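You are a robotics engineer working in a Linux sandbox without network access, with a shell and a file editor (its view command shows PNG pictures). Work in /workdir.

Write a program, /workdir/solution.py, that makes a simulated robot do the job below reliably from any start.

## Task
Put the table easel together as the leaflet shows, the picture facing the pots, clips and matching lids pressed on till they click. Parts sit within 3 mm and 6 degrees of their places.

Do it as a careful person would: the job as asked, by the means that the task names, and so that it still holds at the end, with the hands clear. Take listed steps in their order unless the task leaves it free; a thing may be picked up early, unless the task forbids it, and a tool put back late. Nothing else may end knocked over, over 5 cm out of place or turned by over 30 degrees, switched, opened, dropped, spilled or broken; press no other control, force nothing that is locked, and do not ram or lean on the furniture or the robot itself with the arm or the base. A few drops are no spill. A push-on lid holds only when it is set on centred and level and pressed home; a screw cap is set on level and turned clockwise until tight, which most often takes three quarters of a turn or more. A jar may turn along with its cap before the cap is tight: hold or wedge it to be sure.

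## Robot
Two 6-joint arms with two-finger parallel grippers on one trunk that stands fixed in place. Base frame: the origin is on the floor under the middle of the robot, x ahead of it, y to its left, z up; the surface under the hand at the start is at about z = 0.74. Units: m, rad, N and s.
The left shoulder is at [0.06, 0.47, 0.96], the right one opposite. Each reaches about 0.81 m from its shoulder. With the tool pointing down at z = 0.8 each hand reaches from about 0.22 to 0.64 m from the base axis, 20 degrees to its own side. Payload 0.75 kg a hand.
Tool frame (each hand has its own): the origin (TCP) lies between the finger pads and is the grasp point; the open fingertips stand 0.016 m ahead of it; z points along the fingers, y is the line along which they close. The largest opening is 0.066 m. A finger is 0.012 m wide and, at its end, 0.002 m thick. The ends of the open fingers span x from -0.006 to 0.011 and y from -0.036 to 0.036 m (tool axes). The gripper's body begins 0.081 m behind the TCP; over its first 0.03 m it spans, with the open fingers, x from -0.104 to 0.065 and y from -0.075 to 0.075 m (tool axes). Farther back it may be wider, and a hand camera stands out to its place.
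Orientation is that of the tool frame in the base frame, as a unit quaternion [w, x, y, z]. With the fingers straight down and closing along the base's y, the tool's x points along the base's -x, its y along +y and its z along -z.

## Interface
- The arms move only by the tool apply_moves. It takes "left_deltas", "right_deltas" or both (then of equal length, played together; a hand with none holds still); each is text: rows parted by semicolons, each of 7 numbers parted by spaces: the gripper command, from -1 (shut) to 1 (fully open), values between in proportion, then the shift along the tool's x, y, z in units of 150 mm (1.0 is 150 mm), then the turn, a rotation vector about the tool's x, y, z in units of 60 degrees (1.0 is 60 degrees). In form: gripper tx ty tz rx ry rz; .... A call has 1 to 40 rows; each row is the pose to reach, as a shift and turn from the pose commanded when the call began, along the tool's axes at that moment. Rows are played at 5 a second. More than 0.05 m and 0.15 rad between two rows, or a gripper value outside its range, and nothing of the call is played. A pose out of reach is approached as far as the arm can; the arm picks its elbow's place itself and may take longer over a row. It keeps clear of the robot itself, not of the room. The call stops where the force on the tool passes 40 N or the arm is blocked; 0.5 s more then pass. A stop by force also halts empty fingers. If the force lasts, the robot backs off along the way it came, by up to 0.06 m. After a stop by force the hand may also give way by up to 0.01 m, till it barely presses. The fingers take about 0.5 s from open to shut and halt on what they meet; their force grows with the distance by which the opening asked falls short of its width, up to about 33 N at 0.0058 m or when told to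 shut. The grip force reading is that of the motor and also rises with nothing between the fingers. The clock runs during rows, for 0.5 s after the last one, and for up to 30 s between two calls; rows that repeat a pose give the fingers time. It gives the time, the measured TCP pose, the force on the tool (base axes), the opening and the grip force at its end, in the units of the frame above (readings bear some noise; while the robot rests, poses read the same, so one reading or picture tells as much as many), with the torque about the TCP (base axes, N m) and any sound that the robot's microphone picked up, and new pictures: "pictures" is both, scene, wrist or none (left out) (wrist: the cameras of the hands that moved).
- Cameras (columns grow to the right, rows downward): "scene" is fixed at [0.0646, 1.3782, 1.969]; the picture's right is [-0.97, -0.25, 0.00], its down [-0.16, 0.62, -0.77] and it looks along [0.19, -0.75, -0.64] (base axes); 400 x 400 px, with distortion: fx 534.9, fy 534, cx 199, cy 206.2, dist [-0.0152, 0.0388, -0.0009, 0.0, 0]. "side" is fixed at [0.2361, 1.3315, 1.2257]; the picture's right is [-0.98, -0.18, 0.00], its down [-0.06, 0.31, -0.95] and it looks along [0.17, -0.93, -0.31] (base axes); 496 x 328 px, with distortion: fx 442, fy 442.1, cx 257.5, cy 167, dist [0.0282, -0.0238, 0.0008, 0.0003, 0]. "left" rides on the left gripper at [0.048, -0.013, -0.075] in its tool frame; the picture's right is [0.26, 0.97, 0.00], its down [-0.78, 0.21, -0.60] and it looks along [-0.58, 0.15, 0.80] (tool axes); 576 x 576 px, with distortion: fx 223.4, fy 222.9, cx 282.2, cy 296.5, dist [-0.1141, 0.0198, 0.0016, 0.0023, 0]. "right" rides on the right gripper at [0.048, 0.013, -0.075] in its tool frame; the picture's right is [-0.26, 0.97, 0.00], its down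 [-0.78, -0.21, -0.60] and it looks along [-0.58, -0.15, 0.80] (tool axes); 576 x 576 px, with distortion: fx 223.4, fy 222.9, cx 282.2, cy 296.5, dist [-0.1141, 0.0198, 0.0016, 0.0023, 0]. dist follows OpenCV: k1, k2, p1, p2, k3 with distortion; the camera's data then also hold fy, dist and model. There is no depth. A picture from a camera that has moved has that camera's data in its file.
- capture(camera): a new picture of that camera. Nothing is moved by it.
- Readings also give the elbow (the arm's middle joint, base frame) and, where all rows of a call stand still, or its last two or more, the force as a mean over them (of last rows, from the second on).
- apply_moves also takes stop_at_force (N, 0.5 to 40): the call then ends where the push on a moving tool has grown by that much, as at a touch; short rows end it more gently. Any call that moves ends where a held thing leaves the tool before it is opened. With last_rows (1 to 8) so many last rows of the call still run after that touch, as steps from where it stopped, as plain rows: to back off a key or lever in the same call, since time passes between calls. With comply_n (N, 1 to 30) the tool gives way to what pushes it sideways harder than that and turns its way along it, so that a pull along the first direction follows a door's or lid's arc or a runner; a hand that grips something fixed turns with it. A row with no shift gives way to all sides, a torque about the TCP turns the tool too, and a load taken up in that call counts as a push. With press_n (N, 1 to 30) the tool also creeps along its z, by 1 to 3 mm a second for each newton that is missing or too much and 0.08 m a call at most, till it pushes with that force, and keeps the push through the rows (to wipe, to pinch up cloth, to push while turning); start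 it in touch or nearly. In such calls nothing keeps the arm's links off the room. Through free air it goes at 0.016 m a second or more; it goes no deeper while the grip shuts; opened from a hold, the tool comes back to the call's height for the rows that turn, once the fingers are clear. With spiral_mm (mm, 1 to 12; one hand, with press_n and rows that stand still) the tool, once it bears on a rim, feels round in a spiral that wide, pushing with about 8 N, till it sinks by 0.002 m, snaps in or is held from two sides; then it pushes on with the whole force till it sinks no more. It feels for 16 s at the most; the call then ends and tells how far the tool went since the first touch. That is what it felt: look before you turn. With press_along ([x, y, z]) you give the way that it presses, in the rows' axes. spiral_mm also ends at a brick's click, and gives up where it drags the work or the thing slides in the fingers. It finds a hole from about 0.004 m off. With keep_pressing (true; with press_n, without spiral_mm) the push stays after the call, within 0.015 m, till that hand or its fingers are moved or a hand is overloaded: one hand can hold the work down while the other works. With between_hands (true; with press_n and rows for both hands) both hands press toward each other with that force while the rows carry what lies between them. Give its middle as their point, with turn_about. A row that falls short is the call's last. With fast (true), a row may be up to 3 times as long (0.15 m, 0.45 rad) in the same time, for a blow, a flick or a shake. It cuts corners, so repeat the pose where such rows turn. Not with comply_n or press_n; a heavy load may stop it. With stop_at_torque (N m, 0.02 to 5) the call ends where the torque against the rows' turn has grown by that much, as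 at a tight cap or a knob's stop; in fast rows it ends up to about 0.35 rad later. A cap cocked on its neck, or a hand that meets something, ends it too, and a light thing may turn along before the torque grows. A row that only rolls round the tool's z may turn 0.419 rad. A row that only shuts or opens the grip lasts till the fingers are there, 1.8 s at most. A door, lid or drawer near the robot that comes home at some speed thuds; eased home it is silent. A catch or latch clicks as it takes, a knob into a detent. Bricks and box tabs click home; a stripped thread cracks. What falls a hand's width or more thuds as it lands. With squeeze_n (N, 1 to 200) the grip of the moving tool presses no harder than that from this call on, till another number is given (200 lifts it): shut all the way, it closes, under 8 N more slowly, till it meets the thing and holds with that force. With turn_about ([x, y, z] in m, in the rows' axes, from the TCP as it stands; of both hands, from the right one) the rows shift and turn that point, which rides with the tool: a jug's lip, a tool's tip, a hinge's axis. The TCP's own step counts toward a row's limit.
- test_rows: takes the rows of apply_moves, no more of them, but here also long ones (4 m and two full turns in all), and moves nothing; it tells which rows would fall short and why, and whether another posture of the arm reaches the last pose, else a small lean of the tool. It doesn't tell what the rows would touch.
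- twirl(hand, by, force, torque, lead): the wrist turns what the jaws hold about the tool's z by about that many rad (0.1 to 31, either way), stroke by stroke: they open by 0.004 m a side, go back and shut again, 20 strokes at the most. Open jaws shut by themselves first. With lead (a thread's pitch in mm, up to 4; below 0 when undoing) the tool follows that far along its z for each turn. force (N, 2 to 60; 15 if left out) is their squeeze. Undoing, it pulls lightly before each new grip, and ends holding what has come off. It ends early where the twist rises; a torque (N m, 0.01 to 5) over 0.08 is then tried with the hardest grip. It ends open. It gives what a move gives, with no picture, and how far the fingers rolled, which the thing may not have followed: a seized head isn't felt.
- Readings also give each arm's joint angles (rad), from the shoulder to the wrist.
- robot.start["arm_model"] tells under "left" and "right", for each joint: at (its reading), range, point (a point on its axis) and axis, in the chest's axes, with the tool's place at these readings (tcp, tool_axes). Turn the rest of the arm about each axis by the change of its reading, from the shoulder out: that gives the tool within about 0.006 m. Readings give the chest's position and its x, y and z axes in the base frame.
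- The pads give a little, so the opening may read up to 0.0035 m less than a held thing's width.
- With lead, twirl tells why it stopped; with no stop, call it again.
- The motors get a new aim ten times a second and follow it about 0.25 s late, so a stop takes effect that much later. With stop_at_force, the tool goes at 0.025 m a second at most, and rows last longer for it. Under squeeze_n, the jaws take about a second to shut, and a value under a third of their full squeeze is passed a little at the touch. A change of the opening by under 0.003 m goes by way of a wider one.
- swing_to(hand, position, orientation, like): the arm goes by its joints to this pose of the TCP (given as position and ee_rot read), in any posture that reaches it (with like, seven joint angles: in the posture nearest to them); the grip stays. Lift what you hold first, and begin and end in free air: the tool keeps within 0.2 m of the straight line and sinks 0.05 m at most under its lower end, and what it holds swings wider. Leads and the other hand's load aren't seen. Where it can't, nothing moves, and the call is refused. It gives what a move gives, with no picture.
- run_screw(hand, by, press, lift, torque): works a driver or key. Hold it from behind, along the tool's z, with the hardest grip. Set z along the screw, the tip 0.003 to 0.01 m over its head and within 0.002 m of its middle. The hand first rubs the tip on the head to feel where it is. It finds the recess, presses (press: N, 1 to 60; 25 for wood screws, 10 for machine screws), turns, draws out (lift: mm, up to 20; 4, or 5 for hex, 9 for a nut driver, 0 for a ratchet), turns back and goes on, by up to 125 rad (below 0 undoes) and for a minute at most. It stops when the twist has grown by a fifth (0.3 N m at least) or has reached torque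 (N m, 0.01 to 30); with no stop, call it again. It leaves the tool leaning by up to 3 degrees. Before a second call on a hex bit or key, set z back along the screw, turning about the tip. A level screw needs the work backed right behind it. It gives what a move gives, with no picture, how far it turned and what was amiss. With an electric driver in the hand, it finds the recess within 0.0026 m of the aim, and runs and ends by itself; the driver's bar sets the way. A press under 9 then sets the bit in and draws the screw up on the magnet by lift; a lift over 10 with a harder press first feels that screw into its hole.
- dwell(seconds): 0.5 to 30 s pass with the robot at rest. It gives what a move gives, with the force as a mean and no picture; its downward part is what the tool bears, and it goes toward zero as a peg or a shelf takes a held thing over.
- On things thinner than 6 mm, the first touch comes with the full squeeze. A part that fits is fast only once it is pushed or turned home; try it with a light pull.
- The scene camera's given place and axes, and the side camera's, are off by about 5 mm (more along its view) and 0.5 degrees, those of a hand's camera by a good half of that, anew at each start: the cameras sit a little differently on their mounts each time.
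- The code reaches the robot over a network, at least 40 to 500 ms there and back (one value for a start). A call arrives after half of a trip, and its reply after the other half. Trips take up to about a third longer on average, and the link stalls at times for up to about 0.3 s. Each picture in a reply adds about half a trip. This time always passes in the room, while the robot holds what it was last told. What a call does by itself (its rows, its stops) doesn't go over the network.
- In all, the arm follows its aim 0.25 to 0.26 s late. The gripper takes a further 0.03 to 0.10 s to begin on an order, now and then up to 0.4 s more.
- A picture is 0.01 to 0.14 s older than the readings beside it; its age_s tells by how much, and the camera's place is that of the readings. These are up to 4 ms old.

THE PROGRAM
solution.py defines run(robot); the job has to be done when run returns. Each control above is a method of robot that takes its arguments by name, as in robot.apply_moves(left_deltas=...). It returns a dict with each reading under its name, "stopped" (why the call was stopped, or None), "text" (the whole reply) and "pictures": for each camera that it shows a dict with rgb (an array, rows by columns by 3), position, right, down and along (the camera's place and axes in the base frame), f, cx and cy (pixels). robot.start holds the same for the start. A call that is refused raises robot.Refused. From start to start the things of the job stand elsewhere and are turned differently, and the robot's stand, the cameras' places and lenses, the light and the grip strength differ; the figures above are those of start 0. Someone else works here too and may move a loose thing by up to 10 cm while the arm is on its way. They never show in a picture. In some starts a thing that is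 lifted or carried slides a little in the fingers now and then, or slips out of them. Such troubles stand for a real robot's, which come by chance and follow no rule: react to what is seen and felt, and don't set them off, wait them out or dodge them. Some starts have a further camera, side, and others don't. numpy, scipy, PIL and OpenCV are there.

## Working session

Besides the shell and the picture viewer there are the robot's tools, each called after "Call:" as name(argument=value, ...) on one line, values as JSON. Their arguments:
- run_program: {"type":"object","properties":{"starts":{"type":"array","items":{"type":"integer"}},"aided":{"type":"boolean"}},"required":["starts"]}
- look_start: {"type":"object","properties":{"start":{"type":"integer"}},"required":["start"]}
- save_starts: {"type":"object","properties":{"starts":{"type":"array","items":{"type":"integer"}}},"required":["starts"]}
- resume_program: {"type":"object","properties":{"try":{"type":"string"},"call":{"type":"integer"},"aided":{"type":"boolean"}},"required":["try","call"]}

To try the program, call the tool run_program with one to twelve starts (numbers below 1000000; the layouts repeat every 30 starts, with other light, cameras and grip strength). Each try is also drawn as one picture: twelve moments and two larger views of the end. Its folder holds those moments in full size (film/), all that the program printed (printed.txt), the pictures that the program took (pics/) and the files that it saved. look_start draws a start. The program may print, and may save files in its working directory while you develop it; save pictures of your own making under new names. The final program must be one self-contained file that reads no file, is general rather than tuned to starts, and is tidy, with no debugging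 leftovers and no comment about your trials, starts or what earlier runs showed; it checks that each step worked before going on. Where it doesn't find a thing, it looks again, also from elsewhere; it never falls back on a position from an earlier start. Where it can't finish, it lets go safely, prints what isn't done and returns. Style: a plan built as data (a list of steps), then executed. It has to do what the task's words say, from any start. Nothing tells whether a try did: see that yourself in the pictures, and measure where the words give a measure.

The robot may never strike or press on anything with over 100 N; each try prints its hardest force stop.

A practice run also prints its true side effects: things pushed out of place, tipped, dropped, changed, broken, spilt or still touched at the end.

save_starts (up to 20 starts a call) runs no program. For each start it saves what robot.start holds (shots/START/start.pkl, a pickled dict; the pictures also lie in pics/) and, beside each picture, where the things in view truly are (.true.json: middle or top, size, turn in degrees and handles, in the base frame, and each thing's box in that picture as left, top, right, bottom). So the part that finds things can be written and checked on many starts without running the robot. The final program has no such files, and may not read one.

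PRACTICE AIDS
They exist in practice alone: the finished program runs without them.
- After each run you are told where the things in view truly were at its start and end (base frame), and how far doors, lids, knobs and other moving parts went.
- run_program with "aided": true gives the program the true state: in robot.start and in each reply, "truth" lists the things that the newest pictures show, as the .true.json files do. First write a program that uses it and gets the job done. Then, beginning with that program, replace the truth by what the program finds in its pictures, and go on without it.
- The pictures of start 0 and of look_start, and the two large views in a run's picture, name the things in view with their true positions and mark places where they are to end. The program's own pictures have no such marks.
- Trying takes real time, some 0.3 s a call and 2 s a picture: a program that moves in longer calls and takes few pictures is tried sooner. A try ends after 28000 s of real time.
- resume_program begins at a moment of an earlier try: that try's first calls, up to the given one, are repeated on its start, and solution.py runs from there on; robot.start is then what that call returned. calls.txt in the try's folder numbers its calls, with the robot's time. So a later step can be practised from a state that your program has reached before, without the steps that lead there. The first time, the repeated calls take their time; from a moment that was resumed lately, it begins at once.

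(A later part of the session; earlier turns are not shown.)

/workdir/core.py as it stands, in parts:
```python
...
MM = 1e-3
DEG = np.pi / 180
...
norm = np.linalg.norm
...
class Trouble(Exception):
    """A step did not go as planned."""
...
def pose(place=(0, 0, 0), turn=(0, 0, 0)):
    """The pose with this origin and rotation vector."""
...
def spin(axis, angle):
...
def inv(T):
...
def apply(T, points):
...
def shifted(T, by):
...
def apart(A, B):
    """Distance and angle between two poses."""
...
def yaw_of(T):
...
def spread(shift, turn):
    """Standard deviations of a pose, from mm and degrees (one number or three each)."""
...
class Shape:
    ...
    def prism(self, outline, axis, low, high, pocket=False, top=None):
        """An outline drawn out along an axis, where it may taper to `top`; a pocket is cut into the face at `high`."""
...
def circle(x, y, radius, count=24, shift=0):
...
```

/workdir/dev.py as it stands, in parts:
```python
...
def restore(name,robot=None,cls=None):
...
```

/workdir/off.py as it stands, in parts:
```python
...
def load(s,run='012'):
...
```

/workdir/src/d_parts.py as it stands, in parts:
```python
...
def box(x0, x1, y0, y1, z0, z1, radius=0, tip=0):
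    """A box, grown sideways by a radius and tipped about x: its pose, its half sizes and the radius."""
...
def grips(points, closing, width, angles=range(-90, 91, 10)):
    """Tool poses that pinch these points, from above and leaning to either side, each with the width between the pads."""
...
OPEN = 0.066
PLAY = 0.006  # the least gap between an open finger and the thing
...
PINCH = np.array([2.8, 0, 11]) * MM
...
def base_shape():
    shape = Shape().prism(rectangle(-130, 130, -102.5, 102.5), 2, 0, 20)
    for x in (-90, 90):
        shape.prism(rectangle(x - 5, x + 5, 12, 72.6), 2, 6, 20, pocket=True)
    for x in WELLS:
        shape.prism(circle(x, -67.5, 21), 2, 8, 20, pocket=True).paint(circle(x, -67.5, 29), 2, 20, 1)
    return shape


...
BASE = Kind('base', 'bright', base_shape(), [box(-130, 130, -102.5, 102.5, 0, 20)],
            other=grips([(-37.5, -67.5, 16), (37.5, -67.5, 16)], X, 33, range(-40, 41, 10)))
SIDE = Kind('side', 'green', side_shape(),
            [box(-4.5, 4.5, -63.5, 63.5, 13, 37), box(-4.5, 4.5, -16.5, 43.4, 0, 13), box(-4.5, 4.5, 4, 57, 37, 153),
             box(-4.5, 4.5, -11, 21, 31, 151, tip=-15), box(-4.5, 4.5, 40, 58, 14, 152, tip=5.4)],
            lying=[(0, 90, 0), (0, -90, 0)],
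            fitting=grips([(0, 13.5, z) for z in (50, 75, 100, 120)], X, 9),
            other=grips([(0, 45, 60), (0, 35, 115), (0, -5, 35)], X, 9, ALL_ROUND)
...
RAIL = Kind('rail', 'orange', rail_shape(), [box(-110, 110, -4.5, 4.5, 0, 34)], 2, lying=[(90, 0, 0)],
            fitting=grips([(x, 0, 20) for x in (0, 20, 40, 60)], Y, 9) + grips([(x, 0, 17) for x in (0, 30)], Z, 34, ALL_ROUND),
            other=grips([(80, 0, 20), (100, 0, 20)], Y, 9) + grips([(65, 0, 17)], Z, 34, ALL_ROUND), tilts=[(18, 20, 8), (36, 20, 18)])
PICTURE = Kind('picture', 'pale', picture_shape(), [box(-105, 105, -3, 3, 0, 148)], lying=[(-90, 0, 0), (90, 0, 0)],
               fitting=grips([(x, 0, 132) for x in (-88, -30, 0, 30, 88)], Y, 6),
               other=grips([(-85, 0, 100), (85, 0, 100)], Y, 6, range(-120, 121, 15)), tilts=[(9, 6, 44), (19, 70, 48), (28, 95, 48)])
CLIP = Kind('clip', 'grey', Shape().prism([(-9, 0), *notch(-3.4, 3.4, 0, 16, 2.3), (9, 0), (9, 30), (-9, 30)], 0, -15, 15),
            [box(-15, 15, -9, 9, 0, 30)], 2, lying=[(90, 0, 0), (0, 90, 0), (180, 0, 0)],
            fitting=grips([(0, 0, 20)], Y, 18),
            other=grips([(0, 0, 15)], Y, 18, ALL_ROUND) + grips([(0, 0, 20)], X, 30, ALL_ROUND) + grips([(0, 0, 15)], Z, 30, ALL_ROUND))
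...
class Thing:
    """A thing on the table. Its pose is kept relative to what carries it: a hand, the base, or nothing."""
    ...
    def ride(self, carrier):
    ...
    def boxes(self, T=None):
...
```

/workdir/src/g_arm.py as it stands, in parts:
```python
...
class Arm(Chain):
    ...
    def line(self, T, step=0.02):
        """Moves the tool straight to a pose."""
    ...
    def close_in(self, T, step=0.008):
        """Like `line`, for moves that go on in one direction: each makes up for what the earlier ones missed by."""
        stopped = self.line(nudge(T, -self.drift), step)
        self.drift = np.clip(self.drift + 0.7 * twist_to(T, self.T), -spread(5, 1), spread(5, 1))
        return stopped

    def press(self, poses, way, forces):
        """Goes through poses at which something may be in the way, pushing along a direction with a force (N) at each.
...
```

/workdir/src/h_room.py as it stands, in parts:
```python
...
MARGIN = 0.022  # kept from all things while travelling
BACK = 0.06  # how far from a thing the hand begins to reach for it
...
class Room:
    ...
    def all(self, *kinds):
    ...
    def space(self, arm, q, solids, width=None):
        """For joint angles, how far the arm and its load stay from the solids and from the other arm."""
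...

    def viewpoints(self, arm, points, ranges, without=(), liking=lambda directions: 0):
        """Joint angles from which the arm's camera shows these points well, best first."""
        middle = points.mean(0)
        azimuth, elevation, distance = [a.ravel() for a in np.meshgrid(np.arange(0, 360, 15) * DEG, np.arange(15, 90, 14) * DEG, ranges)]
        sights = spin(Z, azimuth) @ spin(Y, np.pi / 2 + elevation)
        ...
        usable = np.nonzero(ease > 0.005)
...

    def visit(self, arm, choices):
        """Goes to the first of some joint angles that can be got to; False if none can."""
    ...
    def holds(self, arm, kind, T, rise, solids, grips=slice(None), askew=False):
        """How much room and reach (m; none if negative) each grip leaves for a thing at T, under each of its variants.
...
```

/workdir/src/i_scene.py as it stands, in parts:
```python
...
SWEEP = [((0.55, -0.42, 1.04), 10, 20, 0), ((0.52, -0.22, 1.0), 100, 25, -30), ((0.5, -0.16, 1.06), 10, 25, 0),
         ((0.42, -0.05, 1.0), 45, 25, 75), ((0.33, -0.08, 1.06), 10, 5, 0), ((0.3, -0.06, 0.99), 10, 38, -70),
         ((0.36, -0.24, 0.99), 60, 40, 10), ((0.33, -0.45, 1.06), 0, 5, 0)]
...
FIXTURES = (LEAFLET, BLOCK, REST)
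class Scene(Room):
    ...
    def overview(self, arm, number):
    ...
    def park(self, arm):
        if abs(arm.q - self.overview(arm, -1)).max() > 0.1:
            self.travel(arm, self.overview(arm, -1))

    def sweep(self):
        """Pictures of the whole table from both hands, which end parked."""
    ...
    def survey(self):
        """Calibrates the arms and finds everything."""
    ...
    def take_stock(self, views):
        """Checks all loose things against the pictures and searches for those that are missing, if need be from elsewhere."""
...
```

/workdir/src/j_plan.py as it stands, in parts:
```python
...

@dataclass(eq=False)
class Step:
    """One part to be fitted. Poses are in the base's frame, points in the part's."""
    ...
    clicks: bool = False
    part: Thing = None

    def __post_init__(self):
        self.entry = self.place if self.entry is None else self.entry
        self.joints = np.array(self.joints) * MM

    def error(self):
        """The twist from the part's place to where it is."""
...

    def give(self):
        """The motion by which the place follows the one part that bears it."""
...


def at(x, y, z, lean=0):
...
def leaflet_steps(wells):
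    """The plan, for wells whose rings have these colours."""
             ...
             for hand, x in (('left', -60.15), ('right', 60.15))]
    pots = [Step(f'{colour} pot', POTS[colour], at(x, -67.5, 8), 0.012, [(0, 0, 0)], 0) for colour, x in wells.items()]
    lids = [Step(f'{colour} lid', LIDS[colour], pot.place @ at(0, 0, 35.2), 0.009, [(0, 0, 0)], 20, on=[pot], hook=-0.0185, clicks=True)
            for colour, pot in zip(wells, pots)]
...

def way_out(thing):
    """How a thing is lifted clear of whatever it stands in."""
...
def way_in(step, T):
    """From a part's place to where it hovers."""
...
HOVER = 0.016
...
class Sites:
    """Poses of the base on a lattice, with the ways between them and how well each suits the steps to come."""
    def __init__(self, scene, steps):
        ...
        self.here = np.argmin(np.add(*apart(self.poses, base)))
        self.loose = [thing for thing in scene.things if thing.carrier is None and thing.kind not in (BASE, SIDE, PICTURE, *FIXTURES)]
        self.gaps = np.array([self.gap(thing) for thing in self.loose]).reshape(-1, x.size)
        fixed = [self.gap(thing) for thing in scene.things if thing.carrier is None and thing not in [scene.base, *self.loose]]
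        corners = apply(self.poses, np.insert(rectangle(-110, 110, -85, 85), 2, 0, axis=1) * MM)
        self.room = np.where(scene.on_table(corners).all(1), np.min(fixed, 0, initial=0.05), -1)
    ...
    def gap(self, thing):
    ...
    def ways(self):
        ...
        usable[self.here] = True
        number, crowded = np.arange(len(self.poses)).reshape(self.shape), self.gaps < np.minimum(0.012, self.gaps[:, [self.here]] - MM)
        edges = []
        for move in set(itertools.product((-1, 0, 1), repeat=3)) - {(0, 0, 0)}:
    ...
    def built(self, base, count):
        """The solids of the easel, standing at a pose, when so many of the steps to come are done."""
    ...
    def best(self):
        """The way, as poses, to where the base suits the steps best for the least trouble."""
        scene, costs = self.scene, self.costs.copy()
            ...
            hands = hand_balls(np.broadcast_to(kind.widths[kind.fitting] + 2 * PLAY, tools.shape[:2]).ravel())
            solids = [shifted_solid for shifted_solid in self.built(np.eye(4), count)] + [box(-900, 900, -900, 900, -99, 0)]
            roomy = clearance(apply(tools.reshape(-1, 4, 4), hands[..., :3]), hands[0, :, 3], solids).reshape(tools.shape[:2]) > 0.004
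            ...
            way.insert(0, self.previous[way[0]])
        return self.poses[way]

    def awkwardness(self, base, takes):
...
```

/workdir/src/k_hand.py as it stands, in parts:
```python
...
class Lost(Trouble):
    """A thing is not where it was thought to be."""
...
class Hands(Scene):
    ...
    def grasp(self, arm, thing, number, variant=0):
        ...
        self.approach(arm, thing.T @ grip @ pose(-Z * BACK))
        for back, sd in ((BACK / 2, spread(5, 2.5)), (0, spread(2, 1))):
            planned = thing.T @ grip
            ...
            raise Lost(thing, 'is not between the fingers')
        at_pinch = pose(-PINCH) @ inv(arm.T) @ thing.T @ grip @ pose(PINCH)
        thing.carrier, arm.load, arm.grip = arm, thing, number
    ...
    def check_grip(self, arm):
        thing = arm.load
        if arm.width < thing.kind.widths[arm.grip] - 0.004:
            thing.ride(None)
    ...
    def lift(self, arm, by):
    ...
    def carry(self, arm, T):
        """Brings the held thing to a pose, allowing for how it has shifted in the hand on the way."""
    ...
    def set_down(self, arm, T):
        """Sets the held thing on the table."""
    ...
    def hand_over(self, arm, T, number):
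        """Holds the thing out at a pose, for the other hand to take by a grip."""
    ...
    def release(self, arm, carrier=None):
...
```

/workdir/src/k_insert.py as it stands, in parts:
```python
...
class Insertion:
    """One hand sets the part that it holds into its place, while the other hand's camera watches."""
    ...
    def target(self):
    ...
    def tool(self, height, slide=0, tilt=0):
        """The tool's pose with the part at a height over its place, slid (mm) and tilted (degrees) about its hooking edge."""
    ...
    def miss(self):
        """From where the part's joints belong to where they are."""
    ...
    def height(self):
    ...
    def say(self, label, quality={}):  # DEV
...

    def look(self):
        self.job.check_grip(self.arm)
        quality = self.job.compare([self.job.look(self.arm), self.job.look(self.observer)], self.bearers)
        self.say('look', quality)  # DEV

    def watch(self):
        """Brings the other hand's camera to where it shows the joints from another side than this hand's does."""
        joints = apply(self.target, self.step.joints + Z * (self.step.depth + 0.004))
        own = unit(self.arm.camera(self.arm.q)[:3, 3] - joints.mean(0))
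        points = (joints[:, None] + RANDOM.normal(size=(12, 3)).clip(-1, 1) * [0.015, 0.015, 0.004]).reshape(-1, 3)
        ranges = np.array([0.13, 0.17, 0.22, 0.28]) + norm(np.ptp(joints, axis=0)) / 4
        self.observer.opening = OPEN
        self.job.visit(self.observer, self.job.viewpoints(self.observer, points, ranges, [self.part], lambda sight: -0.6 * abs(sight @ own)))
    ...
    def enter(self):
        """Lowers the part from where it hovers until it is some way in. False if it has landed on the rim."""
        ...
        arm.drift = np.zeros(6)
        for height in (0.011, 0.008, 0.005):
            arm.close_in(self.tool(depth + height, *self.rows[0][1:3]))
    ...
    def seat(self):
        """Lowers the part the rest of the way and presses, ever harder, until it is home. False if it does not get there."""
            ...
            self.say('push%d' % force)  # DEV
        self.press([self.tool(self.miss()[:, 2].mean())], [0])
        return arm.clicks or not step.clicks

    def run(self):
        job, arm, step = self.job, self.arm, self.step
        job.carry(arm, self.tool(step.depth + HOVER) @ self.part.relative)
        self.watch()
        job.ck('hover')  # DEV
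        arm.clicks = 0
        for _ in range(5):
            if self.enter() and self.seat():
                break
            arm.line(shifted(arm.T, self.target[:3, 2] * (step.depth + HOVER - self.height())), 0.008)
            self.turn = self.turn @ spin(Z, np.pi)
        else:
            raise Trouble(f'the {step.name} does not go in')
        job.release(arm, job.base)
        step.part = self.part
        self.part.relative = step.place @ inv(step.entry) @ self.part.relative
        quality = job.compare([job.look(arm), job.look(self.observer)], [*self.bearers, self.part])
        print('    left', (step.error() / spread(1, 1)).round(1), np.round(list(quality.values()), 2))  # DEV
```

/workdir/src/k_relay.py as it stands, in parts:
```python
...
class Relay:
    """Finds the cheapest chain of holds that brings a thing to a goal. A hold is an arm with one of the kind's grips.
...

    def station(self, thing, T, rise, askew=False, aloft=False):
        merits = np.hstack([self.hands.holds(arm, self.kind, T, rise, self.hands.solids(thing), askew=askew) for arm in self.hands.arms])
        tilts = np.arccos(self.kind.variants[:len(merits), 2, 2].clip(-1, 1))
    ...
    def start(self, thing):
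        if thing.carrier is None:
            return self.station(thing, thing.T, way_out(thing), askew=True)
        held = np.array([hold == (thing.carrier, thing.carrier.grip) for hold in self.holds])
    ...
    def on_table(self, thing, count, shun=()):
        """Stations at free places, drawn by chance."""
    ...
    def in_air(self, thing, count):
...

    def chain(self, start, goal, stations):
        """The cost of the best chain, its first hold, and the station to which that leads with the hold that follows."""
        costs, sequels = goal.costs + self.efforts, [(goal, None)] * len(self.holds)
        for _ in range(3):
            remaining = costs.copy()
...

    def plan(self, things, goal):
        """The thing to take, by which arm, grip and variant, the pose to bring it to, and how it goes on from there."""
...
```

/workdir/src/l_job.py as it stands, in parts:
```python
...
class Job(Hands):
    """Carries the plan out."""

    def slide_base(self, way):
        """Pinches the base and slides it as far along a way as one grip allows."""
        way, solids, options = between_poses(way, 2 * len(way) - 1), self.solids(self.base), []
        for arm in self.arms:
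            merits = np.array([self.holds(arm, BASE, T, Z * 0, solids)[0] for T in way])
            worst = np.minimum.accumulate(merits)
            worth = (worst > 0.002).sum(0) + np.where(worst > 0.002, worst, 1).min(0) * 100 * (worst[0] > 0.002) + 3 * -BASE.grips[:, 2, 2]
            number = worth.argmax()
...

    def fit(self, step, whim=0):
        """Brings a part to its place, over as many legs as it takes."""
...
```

View /workdir/runs/028_start0/film.png

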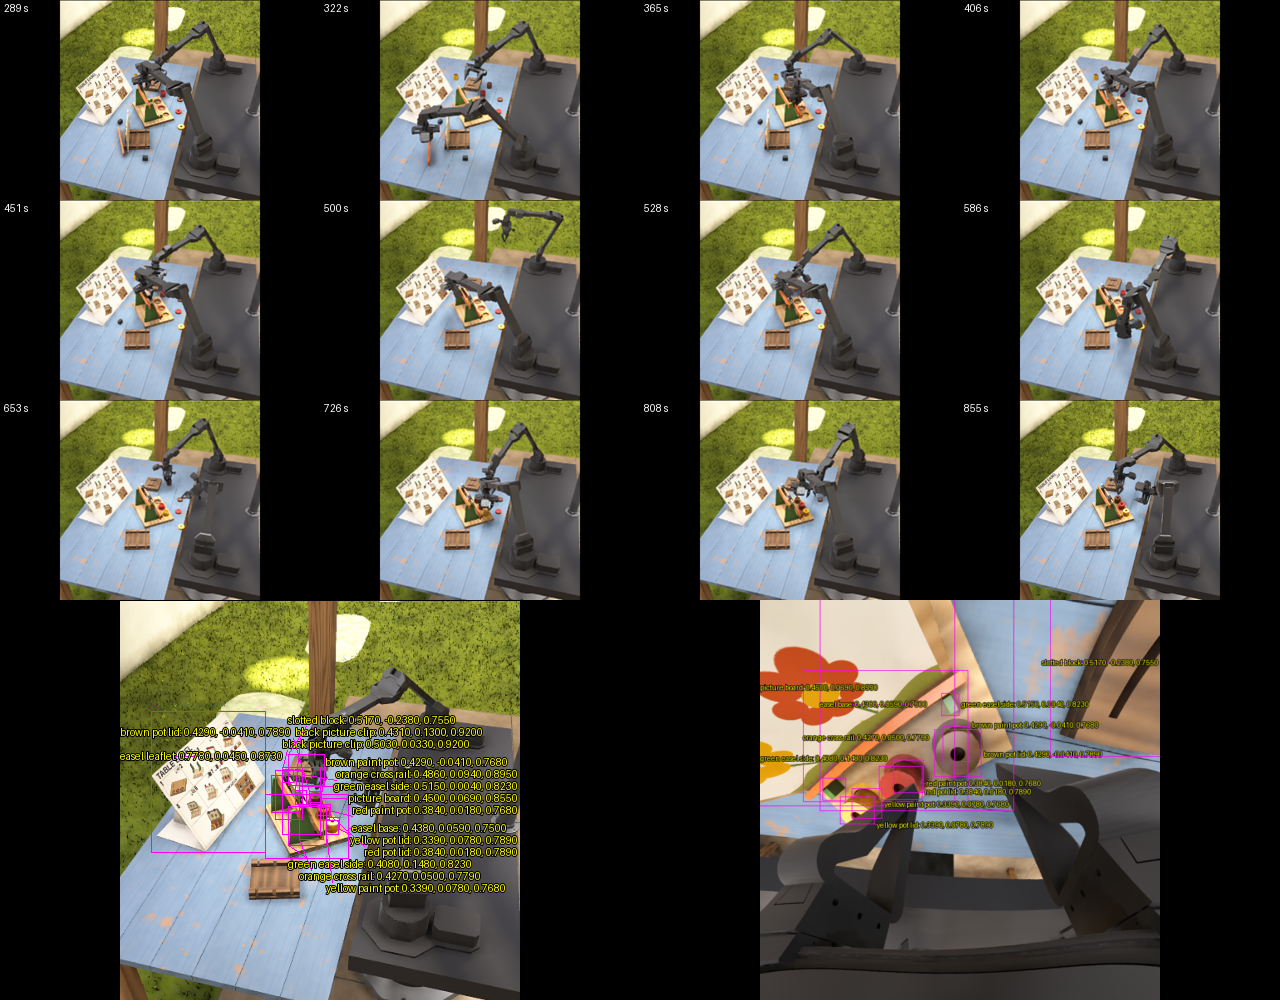

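```bash
cd /workdir && python3 - <<'EOF'
p='src/d_parts.py'; s=open(p).read()
s=s.replace("shape.prism(circle(x, -67.5, 21), 2, 8, 20, pocket=True)","shape.prism(circle(x, -67.5, 21), 2, 6, 20, pocket=True)")
open(p,'w').write(s)

p='src/g_arm.py'; s=open(p).read()
s=s.replace("self.drift + 0.7 * twist_to","self.drift + 0.4 * twist_to")
open(p,'w').write(s)

p='src/j_plan.py'; s=open(p).read()
s=s.replace("at(x, -67.5, 8), 0.012, [(0, 0, 0)], 0)","at(x, -67.5, 6), 0.014, [(0, 0, 0)], 0)")
s=s.replace("pot.place @ at(0, 0, 35.2), 0.009,","pot.place @ at(0, 0, 36.3), 0.008,")
s=s.replace("""    part: Thing = None
""","""    part: Thing = None  # once it is in
    done: bool = False
""")
s=s.replace("""        self.joints = np.array(self.joints) * MM
""","""        self.joints = np.array(self.joints) * MM
        self.failed_holds = []
""")
s=s.replace('''    def give(self):''','''    def within(self, distance, angle):
        """Whether the part's middle is within so many mm and degrees of its place."""
        error = self.error()
        middle = np.cross(error[3:], self.place[:3, :3] @ self.kind.shape.middle) + error[:3]
        return norm(middle) < distance * MM and norm(error[3:]) < angle * DEG

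    def give(self):''')
s=s.replace("thing.kind not in (BASE, SIDE, PICTURE, *FIXTURES)]","thing.kind not in (BASE, SIDE, PICTURE, *FIXTURES)\n                      and thing not in scene.stubborn]")
s=s.replace('''        """The way, as poses, to where the base suits the steps best for the least trouble."""''','''        """The way, as poses, to where the base suits the steps best for the least trouble, and the things that lie in it."""''')
s=s.replace("        return self.poses[way]\n","        return self.poses[way], [thing for thing, crowded in zip(self.loose, self.crowded) if crowded[way].any()]\n")
s=s.replace("""        number, crowded = np.arange(len(self.poses)).reshape(self.shape), self.gaps < np.minimum(0.012, self.gaps[:, [self.here]] - MM)
        edges = []""","""        number, crowded, edges = np.arange(len(self.poses)).reshape(self.shape), self.crowded, []""")
s=s.replace("""        self.gaps = np.array([self.gap(thing) for thing in self.loose]).reshape(-1, x.size)
""","""        gaps = np.array([self.gap(thing) for thing in self.loose]).reshape(-1, x.size)
        self.crowded = gaps < np.minimum(0.012, gaps[:, [self.here]] - MM)
""")
s=s.replace("solids = [shifted_solid for shifted_solid in self.built(np.eye(4), count)] + [","solids = self.built(np.eye(4), count) + [")
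open(p,'w').write(s)

p='src/k_hand.py'; s=open(p).read()
a=s.index("        for back, sd in ((BACK / 2"); b=s.index("        at_pinch = ")
s=s[:a]+'''        standoff = arm.T
        try:
            for back, sd in ((BACK / 2, spread(5, 2.5)), (0, spread(2, 1))):
                planned = thing.T @ grip
                if not self.confirm(thing, [self.look(arm)], sd):
                    raise Lost(thing, 'is not in its place')
                if apart(planned, thing.T @ grip)[0] > 0.012:
                    raise Trouble(f'the {kind.name} has shifted')
                arm.close_in(thing.T @ grip @ pose(-Z * back), 0.012)
            arm.fingers(0)
            if abs(arm.width - width + 0.0015) > 0.003:
                arm.fingers(max(arm.width, width) + 2 * PLAY)
                raise Lost(thing, 'is not between the fingers')
        except Trouble:
            arm.line(standoff, 0.015)
            raise
'''+s[b:]
s=s.replace("""        thing = arm.load
        if arm.width < thing.kind.widths[arm.grip] - 0.004:""","""        thing = arm.load
        if thing and arm.width < thing.kind.widths[arm.grip] - 0.004:""")
open(p,'w').write(s)

p='src/k_relay.py'; s=open(p).read()
a=s.index("    def plan(self"); 
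s=s[:a]+'''    def plan(self, things, goals):
        """The first leg of the best way for one of the things to one of the goals."""
        starts, stations = [self.start(thing) for thing in things], [[] for _ in things]
        for patience in (3.5, 5, 6.5, 8, 10, np.inf):
            chains = [self.chain(start, goals, own) for start, own in zip(starts, stations)]
            best = np.argmin([cost - 3 * (start.T[2, 2] < 0.5) for start, (cost, *_) in zip(starts, chains)])
            cost, hold, station, then = chains[best]
            if cost < patience:
                return Leg(things[best], *self.holds[hold], starts[best].variants[hold], station.T @ self.kind.symmetries[station.variants[hold]],
                           then is None, self.holds[then][1] if station.aloft else None)
            for thing, start, own in zip(things, starts, stations):
                if start.costs.min() < np.inf and min(goal.costs.min() for goal in goals) < np.inf:
                    own += self.on_table(thing, 12) if self.kind not in (SIDE, PICTURE) else []
                    own += self.in_air(thing, 20) if self.kind in (SIDE, PICTURE, RAIL) and patience > 4 else []
        raise Stuck(f'no hand can bring the {self.kind.name} there')


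class Stuck(Trouble):
    """As things stand, there is no way to go on."""


@dataclass
class Leg:
    """One carry: the thing, the hold and variant by which it is taken, and the pose to which it is brought."""
    thing: Thing
    arm: Arm
    grip: int
    variant: int
    T: np.ndarray
    last: bool
    other_grip: int  # by which the other hand takes the thing over, if it does
'''
s=s.replace("""    def chain(self, start, goal, stations):""","""    def chain(self, start, goals, stations):""")
s=s.replace("""        costs, sequels = goal.costs + self.efforts, [(goal, None)] * len(self.holds)
""","""        costs = np.array([goal.costs for goal in goals]) + self.efforts
        costs, sequels = costs.min(0), [(goals[k], None) for k in costs.argmin(0)]
""")
s=s.replace("@dataclass\nclass Station","@dataclass(eq=False)\nclass Station")
open(p,'w').write(s)

p='src/k_insert.py'; s=open(p).read()
a=s.index("    def look(self):"); b=s.index("    def watch(self")
s=s[:a]+'''    def look(self):
        job = self.job
        for sd in (spread(3, 1), spread(8, 2.5)):
            job.check_grip(self.arm)
            quality = job.compare([job.look(self.arm), job.look(self.observer)], self.bearers, sd)
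            self.say('look', quality)  # DEV
            if max(quality[thing] for thing in [job.base, *self.bearers]) > 0.6 and quality[self.part] > 0.45:
                return
            job.inspect(self.arm)
        raise Lost(job.base, f'or the {self.step.name} cannot be made out')

'''+s[b:]
s=s.replace("        for height in (0.011, 0.008, 0.005):","        for height in (0.0095, 0.005):")
a=s.index("        self.press([self.tool(self.miss()[:, 2].mean())], [0])")
s=s[:a]+'''        return arm.clicks or not step.clicks

    def leave(self):
        """Eases off, leaves the part centred, and sees where it has come to lie."""
        job, arm, step = self.job, self.arm, self.step
        self.give[0, 3] *= step.kind.round
        for _ in range(3):
            self.press([self.tool(self.miss()[:, 2].mean())], [0])
            self.say('ease')  # DEV
            if step.kind not in (PICTURE, CLIP) or abs(self.miss()[0, 0]) < MM:
                break
        job.release(arm, job.base)
        step.part, self.part.relative = self.part, step.place @ inv(step.entry) @ self.part.relative
        job.verify([*step.on, step])

    def run(self):
        job, arm, step = self.job, self.arm, self.step
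        job.carry(arm, self.tool(step.depth + HOVER) @ self.part.relative)
        self.watch()
        job.ck('hover')  # DEV
        arm.clicks = 0
        for _ in range(4):
            if self.enter() and self.seat():
                return self.leave()
            job.lift(arm, self.target[:3, 2] * (step.depth + HOVER - self.height()))
            self.turn = self.turn @ spin(Z, np.pi)
        step.failed_holds.append((arm, arm.grip))
        raise Trouble(f'the {step.name} does not go in')

    def mend(self):
        """Sets right a part that is in, but not quite in its place."""
        self.watch()
        self.look()
        self.arm.line(self.tool(max(self.height(), 0) + 0.003), 0.003)
        self.seat()
        self.leave()
'''
open(p,'w').write(s)

p='src/l_job.py'; s=open(p).read()
a=s.index("    def fit(self")
s=s[:a]+'''    def place_base(self, steps):
        """Slides the base to where the arms can do the steps, first clearing its way."""
        for _ in range(10):
            way, obstacles = Sites(self, steps).best()
            print('  base', self.base.T[:2, 3].round(2), round(yaw_of(self.base.T) / DEG), '->', way[-1][:2, 3].round(2), round(yaw_of(way[-1]) / DEG), [t.kind.name for t in obstacles])  # DEV
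            if len(way) == 1:
                return
            for thing in obstacles:
                self.put_aside(thing, [solid for T in way for solid in self.base.boxes(T)])
            if not set(obstacles) & self.stubborn:
                self.slide_base(way)

    def put_aside(self, thing, shun):
        """Sets a thing down elsewhere, clear of some solids; if that can't be done, it counts as stubborn."""
        relay = Relay(self, thing.kind)
        try:
            for _ in range(3):
                leg = relay.plan([thing], relay.on_table(thing, 30, shun) or [relay.start(thing)])
                self.carry_out(leg)
                if leg.last:
                    return self.set_down(leg.arm, leg.T)
        except Stuck:
            self.stubborn.add(thing)

    def carry_out(self, leg):
        """Takes the thing and, unless this is the last leg, brings it to its station."""
        print('  leg', leg.thing.kind.name, leg.thing.T[:3, 3].round(2), leg.arm.name, (apply(leg.thing.kind.grips[leg.grip], PINCH[None])[0] / MM).round(), 'lean %.0f' % (np.arccos(-leg.thing.kind.grips[leg.grip][2, 2]) / DEG), 'variant', leg.variant, leg.T[:3, 3].round(2), leg.last, leg.other_grip)  # DEV
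        if not leg.arm.load:
            self.grasp(leg.arm, leg.thing, leg.grip, leg.variant)
            self.lift(leg.arm, way_out(leg.thing))
        if leg.other_grip is not None:
            self.hand_over(leg.arm, leg.T, leg.other_grip)
        elif not leg.last:
            self.set_down(leg.arm, leg.T)

    def fit(self, step, whim=0):
        """Brings a part to its place, over as many legs as it takes."""
        for _ in range(5):
            relay, T = Relay(self, step.kind, whim), self.base.T @ step.give() @ step.entry
            things = self.held() or [thing for thing in self.all(step.kind) if thing.carrier is None]
            if not things:
                raise Lost(Thing(step.kind, T), 'is nowhere to be seen')
            goal = relay.station(things, T, way_in(step, T))
            goal.costs += np.where(np.tile(step.kind.fitting, 2), [3 * step.failed_holds.count(hold) for hold in relay.holds], np.inf)
            leg = relay.plan(things, [goal])
            self.carry_out(leg)
            if leg.last:
                return Insertion(self, leg.arm, step, step.entry @ inv(T) @ leg.T).run()
        raise Trouble(f'the {step.name} does not get to its place')

    def mend(self, step, whim=0):
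        """Takes hold again of a part that is in, to set it right."""
        relay, part = Relay(self, step.kind, whim), step.part
        station = relay.station([part], part.T, Z * 0.004)
        costs = np.where(np.tile(step.kind.fitting, 2), station.costs + relay.efforts, np.inf)
        if costs.min() == np.inf:
            raise Trouble(f'the {step.name} cannot be set right')
        arm, grip = relay.holds[costs.argmin()]
        self.grasp(arm, part, grip, station.variants[costs.argmin()])
        entries = step.place @ step.kind.symmetries
        Insertion(self, arm, step, entries[apart(entries, inv(self.base.T) @ part.T)[1].argmin()]).mend()

    def verify(self, steps):
        """Measures, from where the hands are, how some steps' parts lie, and notes which are in their places."""
        parts = [step.part for step in steps]
        quality = self.compare([self.look(arm) for arm in self.arms], parts)
        print('    left', *[(step.error() / spread(1, 1)).round(1) for step in steps], np.round(list(quality.values()), 2))  # DEV
        step = steps[-1]
        if quality[step.part] < 0.45:
            raise Lost(step.part, 'is not in its place')
        step.done = step.within(5, 10) if step.clicks else step.within(2.4, 4.5)

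    def held(self):
        return [arm.load for arm in self.arms if arm.load][:1]

    def recover(self, trouble, steps):
        """Gets the hands clear after something went wrong, and finds out again where things are if need be."""
        try:
            for arm in self.arms:
                self.check_grip(arm)
        except Lost as lost:
            trouble = lost
        for arm in self.arms:
            self.back_off(arm)
        if isinstance(trouble, Lost):
            self.search(trouble.thing, steps)
        elif isinstance(trouble, Stuck):
            self.place_base([step for step in steps if not step.done])

    def search(self, lost, steps):
        """Looks over the whole table again."""
        place = apply(lost.T, lost.kind.shape.middle)[0] / MM
        self.unknown = [box(place[0], place[0], place[1], place[1], 0, 760 + min(lost.kind.shape.high[2] / MM, 160), 150)]
        for step in steps:
            if step.part is lost:
                step.part.ride(None)
                step.part, step.done = None, False
        views = self.sweep()
        self.unknown = []
        self.take_stock(views)

    def work(self, steps):
        """Does the steps in their order, each again and again until it has worked."""
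        tasks = [(self.place_base, steps), *[(self.do, step) for step in steps]]
        for task, subject in tasks:
            for self.setbacks in range(8):
                try:
                    task(subject)
                    break
                except (Trouble, self.robot.Refused) as trouble:
                    print(trouble)
                    self.ck('trouble')  # DEV
                    try:
                        self.recover(trouble, steps)
                    except (Trouble, self.robot.Refused) as more:
                        print(more)
            else:
                return

    def do(self, step):
        print(step.name)  # DEV
        if step.part is None:
            self.fit(step, 0.5 * self.setbacks)
        elif step.within(8, 12):
            self.mend(step, 0.5 * self.setbacks)
        else:
            raise Lost(step.part, 'is far from its place')
        if not step.done:
            raise Trouble(f'the {step.name} is not quite in its place')
        self.ck(step.name)  # DEV

    def let_go(self):
        """Sets down whatever is still held and takes the hands away."""
        for arm in self.arms:
            try:
                if arm.load:
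                    relay = Relay(self, arm.load.kind)
                    leg = relay.plan([arm.load], relay.on_table(arm.load, 40))
                    self.set_down(arm, leg.T)
                self.park(arm)
            except (Trouble, self.robot.Refused) as trouble:
                print(trouble)


def run(robot):
    job = Job(robot)
    job.survey()
    steps = job.steps = leaflet_steps(job.wells)
    job.work(steps)
    job.let_go()
    print('not done:', [step.name for step in steps if not step.done])
'''
s=s.replace('''    """Carries the plan out."""
''','''    """Carries the plan out."""

    def __init__(self, robot):
        super().__init__(robot)
        self.stubborn, self.setbacks = set(), 0
''')
open(p,'w').write(s)

p='src/k_relay.py'; s=open(p).read()
s=s.replace("""    def station(self, thing, T, rise, askew=False, aloft=False):
        merits = np.hstack([self.hands.holds(arm, self.kind, T, rise, self.hands.solids(thing), askew=askew) for arm in self.hands.arms])""",
"""    def station(self, without, T, rise, askew=False, aloft=False):
        merits = np.hstack([self.hands.holds(arm, self.kind, T, rise, self.hands.solids(*without), askew=askew) for arm in self.hands.arms])""")
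s=s.replace("self.station(thing, ","self.station([thing], ")
open(p,'w').write(s)

p='src/h_room.py'; s=open(p).read()
s=s.replace('''    def viewpoints(self''','''    def back_off(self, arm):
        """Draws the hand straight back and up, as far as that brings it nearer to nothing."""
        ways = np.array([-arm.T[:3, 2] * back * (not arm.load) + Z * up for back in (0.09, 0.06, 0.03, 0) for up in (0.08, 0.04, 0.02, 0)])
        solids = self.solids(arm.load)
        least = min(self.space(arm, arm.q[None], solids)[0], MARGIN) - MM
        for way in ways[np.argsort(-norm(ways, axis=1))][:-1]:
            ease, q = arm.ease(shifted(arm.T, np.outer(np.linspace(0.15, 1, 8), way)))
            if ease.min() > -0.005 and self.space(arm, q, solids).min() > least:
                return arm.follow(q)

    def viewpoints(self''')
open(p,'w').write(s)

p='src/i_scene.py'; s=open(p).read()
s=s.replace("""        if abs(arm.q - self.overview(arm, -1)).max() > 0.1:""","""        if not arm.load and abs(arm.q - self.overview(arm, -1)).max() > 0.1:""")
s=s.replace("""        for arm in self.arms:
            for q in [self.overview(arm, number) for number in range(len(SWEEP))]:
                if self.space(arm, q[None], self.solids(arm.load))[0] > MARGIN and self.visit(arm, [q]):""","""        for arm in self.arms:
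            arm.opening = arm.opening if arm.load else OPEN
            for q in [self.overview(arm, number) for number in range(len(SWEEP)) if not arm.load]:
                if self.space(arm, q[None], self.solids(), OPEN)[0] > MARGIN and self.visit(arm, [q]):""")
open(p,'w').write(s)
EOF
python3 build.py && cat > paper.py <<'EOF'
"""dry run of the planning on saved scenes: no robot, no pictures"""
from dev import *
import sys,time,core
ROUTES='-r' in sys.argv
class PaperArm(Arm):
    def follow(s,path,tendency=0,lead=0): s.q=path[-1].copy(); s.clicks=1
    def fingers(s,opening,**k): s.opening=min(opening,OPEN); s.width=opening or s.want-.001
    def settle(s): pass
class Paper(Job):
    def ck(s,l): pass
    def look(s,arm): return None
    def confirm(s,*a): return True
    def inspect(s,arm): pass
    def compare(s,views,bearers=(),sd=None): return {t:1 for t in s.things}
    def grasp(s,arm,thing,number,variant=0):
        arm.want=thing.kind.widths[number]; arm.width=min(arm.want+thing.kind.gapes[variant],OPEN); super().grasp(arm,thing,number,variant)
    def route(s,arm,goal): return super().route(arm,goal) if ROUTES else np.array([arm.q,goal])
    def viewpoints(s,*a,**k): return super().viewpoints(*a,**k) if ROUTES else []
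    def search(s,lost,steps): pass
Insertion.say=lambda *a:None
for n in [a for a in sys.argv[1:] if a[0]!='-']:
    t=time.time(); print('=====',n)
    j=restore(f'scenes/{n}.pkl' if n.isdigit() else n,cls=Paper); j.robot.Refused=KeyError; j.stubborn=set(); j.setbacks=0
    for a in j.arms: a.__class__=PaperArm; a.clicks=0; a.drift=np.zeros(6)
    steps=leaflet_steps(j.wells); j.work(steps); print('#####',n,'not done',[s.name for s in steps if not s.done],'%.0fs'%(time.time()-t),flush=True)
EOF
export OMP_NUM_THREADS=1 OPENBLAS_NUM_THREADS=1; timeout 500 python3 paper.py 0 1 | grep -v "left \["
```

```text
===== 0
  base [0.44 0.04] -92 -> [0.44 0.02] -12 []
  base [0.44 0.02] -12 -> [0.44 0.02] -12 []
left side
  leg side [ 0.5  -0.2   0.76] right [ 0. 13. 50.] lean 30 variant 0 [0.36 0.07 0.75] True None
right side
  leg side [ 0.51 -0.27  0.76] right [ 0. 14. 75.] lean 50 variant 0 [0.53 0.03 0.75] True None
top rail
lower rail
picture
left clip
right clip
yellow pot
  leg yellow pot [ 0.67 -0.29  0.74] right [ 0.  0. 25.] lean 25 variant 12 [ 0.35 -0.03  0.75] True None
red pot
  leg red pot [ 0.41 -0.14  0.74] right [ 0.  0. 25.] lean 0 variant 0 [ 0.42 -0.05  0.75] True None
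brown pot
  leg brown pot [ 0.39 -0.25  0.74] right [ 0.  0. 25.] lean 10 variant 0 [ 0.5  -0.06  0.75] True None
yellow lid
red lid
  leg red lid [0.27 0.01 0.74] right [0. 0. 8.] lean 0 variant 11 [ 0.42 -0.05  0.78] True None
brown lid
  leg brown lid [ 0.28 -0.12  0.74] right [0. 0. 8.] lean 10 variant 4 [ 0.5  -0.06  0.78] True None
##### 0 not done [] 11s
===== 1
  base [0.51 0.13] -7 -> [0.37 0.11] -17 []
  base [0.37 0.11] -17 -> [0.37 0.11] -17 []
left side
  leg side [ 0.68 -0.17  0.76] right [ 0. 14. 50.] lean 40 variant 0 [0.29 0.16 0.75] True None
right side
  leg side [ 0.68 -0.1   0.76] right [  0.  14. 100.] lean 60 variant 0 [0.47 0.11 0.75] True None
top rail
lower rail
picture
left clip
right clip
yellow pot
  leg yellow pot [ 0.43 -0.07  0.74] right [ 0.  0. 25.] lean 5 variant 0 [0.28 0.07 0.75] True None
red pot
  leg red pot [ 0.54 -0.04  0.74] right [ 0.  0. 25.] lean 30 variant 0 [0.35 0.04 0.75] True None
brown pot
  leg brown pot [ 0.39 -0.2   0.74] right [ 0.  0. 25.] lean 10 variant 0 [0.42 0.02 0.75] True None
yellow lid
  leg yellow lid [ 0.36 -0.03  0.74] right [0. 0. 8.] lean 5 variant 22 [0.28 0.07 0.78] True None
red lid
  leg red lid [ 0.46 -0.21  0.74] right [0. 0. 8.] lean 10 variant 1 [0.35 0.04 0.78] True None
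brown lid
  leg brown lid [ 0.5  -0.33  0.74] right [0. 0. 8.] lean 15 variant 10 [0.42 0.02 0.78] True None
##### 1 not done [] 12s
```

```bash
cd /workdir && ls && wc -l src/*.py
```

```text
__pycache__
an1.py
an2.py
base.py
build.py
cal005.py
cal012.pkl
campose005.pkl
colours.pkl
core.py
dev.py
feas.py
feas2.py
fitarm.py
fitbase.py
fitdim.py
layouts.py
meas.py
mkscenes.py
mont.py
o1.txt
o2.txt
off.py
paper.py
pics
runs
scenes
shots
solution.py
src
start0
t1.py
t10.py
t11.py
t2.py
t3.py
t4.py
t5.py
t6.py
t7.py
t8.py
t9.py
v
z.py
   107 src/a_pose.py
    69 src/b_kin.py
   109 src/c_shape.py
   196 src/d_parts.py
   122 src/e_view.py
   122 src/f_match.py
   144 src/f_seek.py
   175 src/g_arm.py
   184 src/h_room.py
   157 src/i_scene.py
   174 src/j_plan.py
   160 src/k_hand.py
   122 src/k_insert.py
   110 src/k_relay.py
   189 src/l_job.py
  2140 total
```

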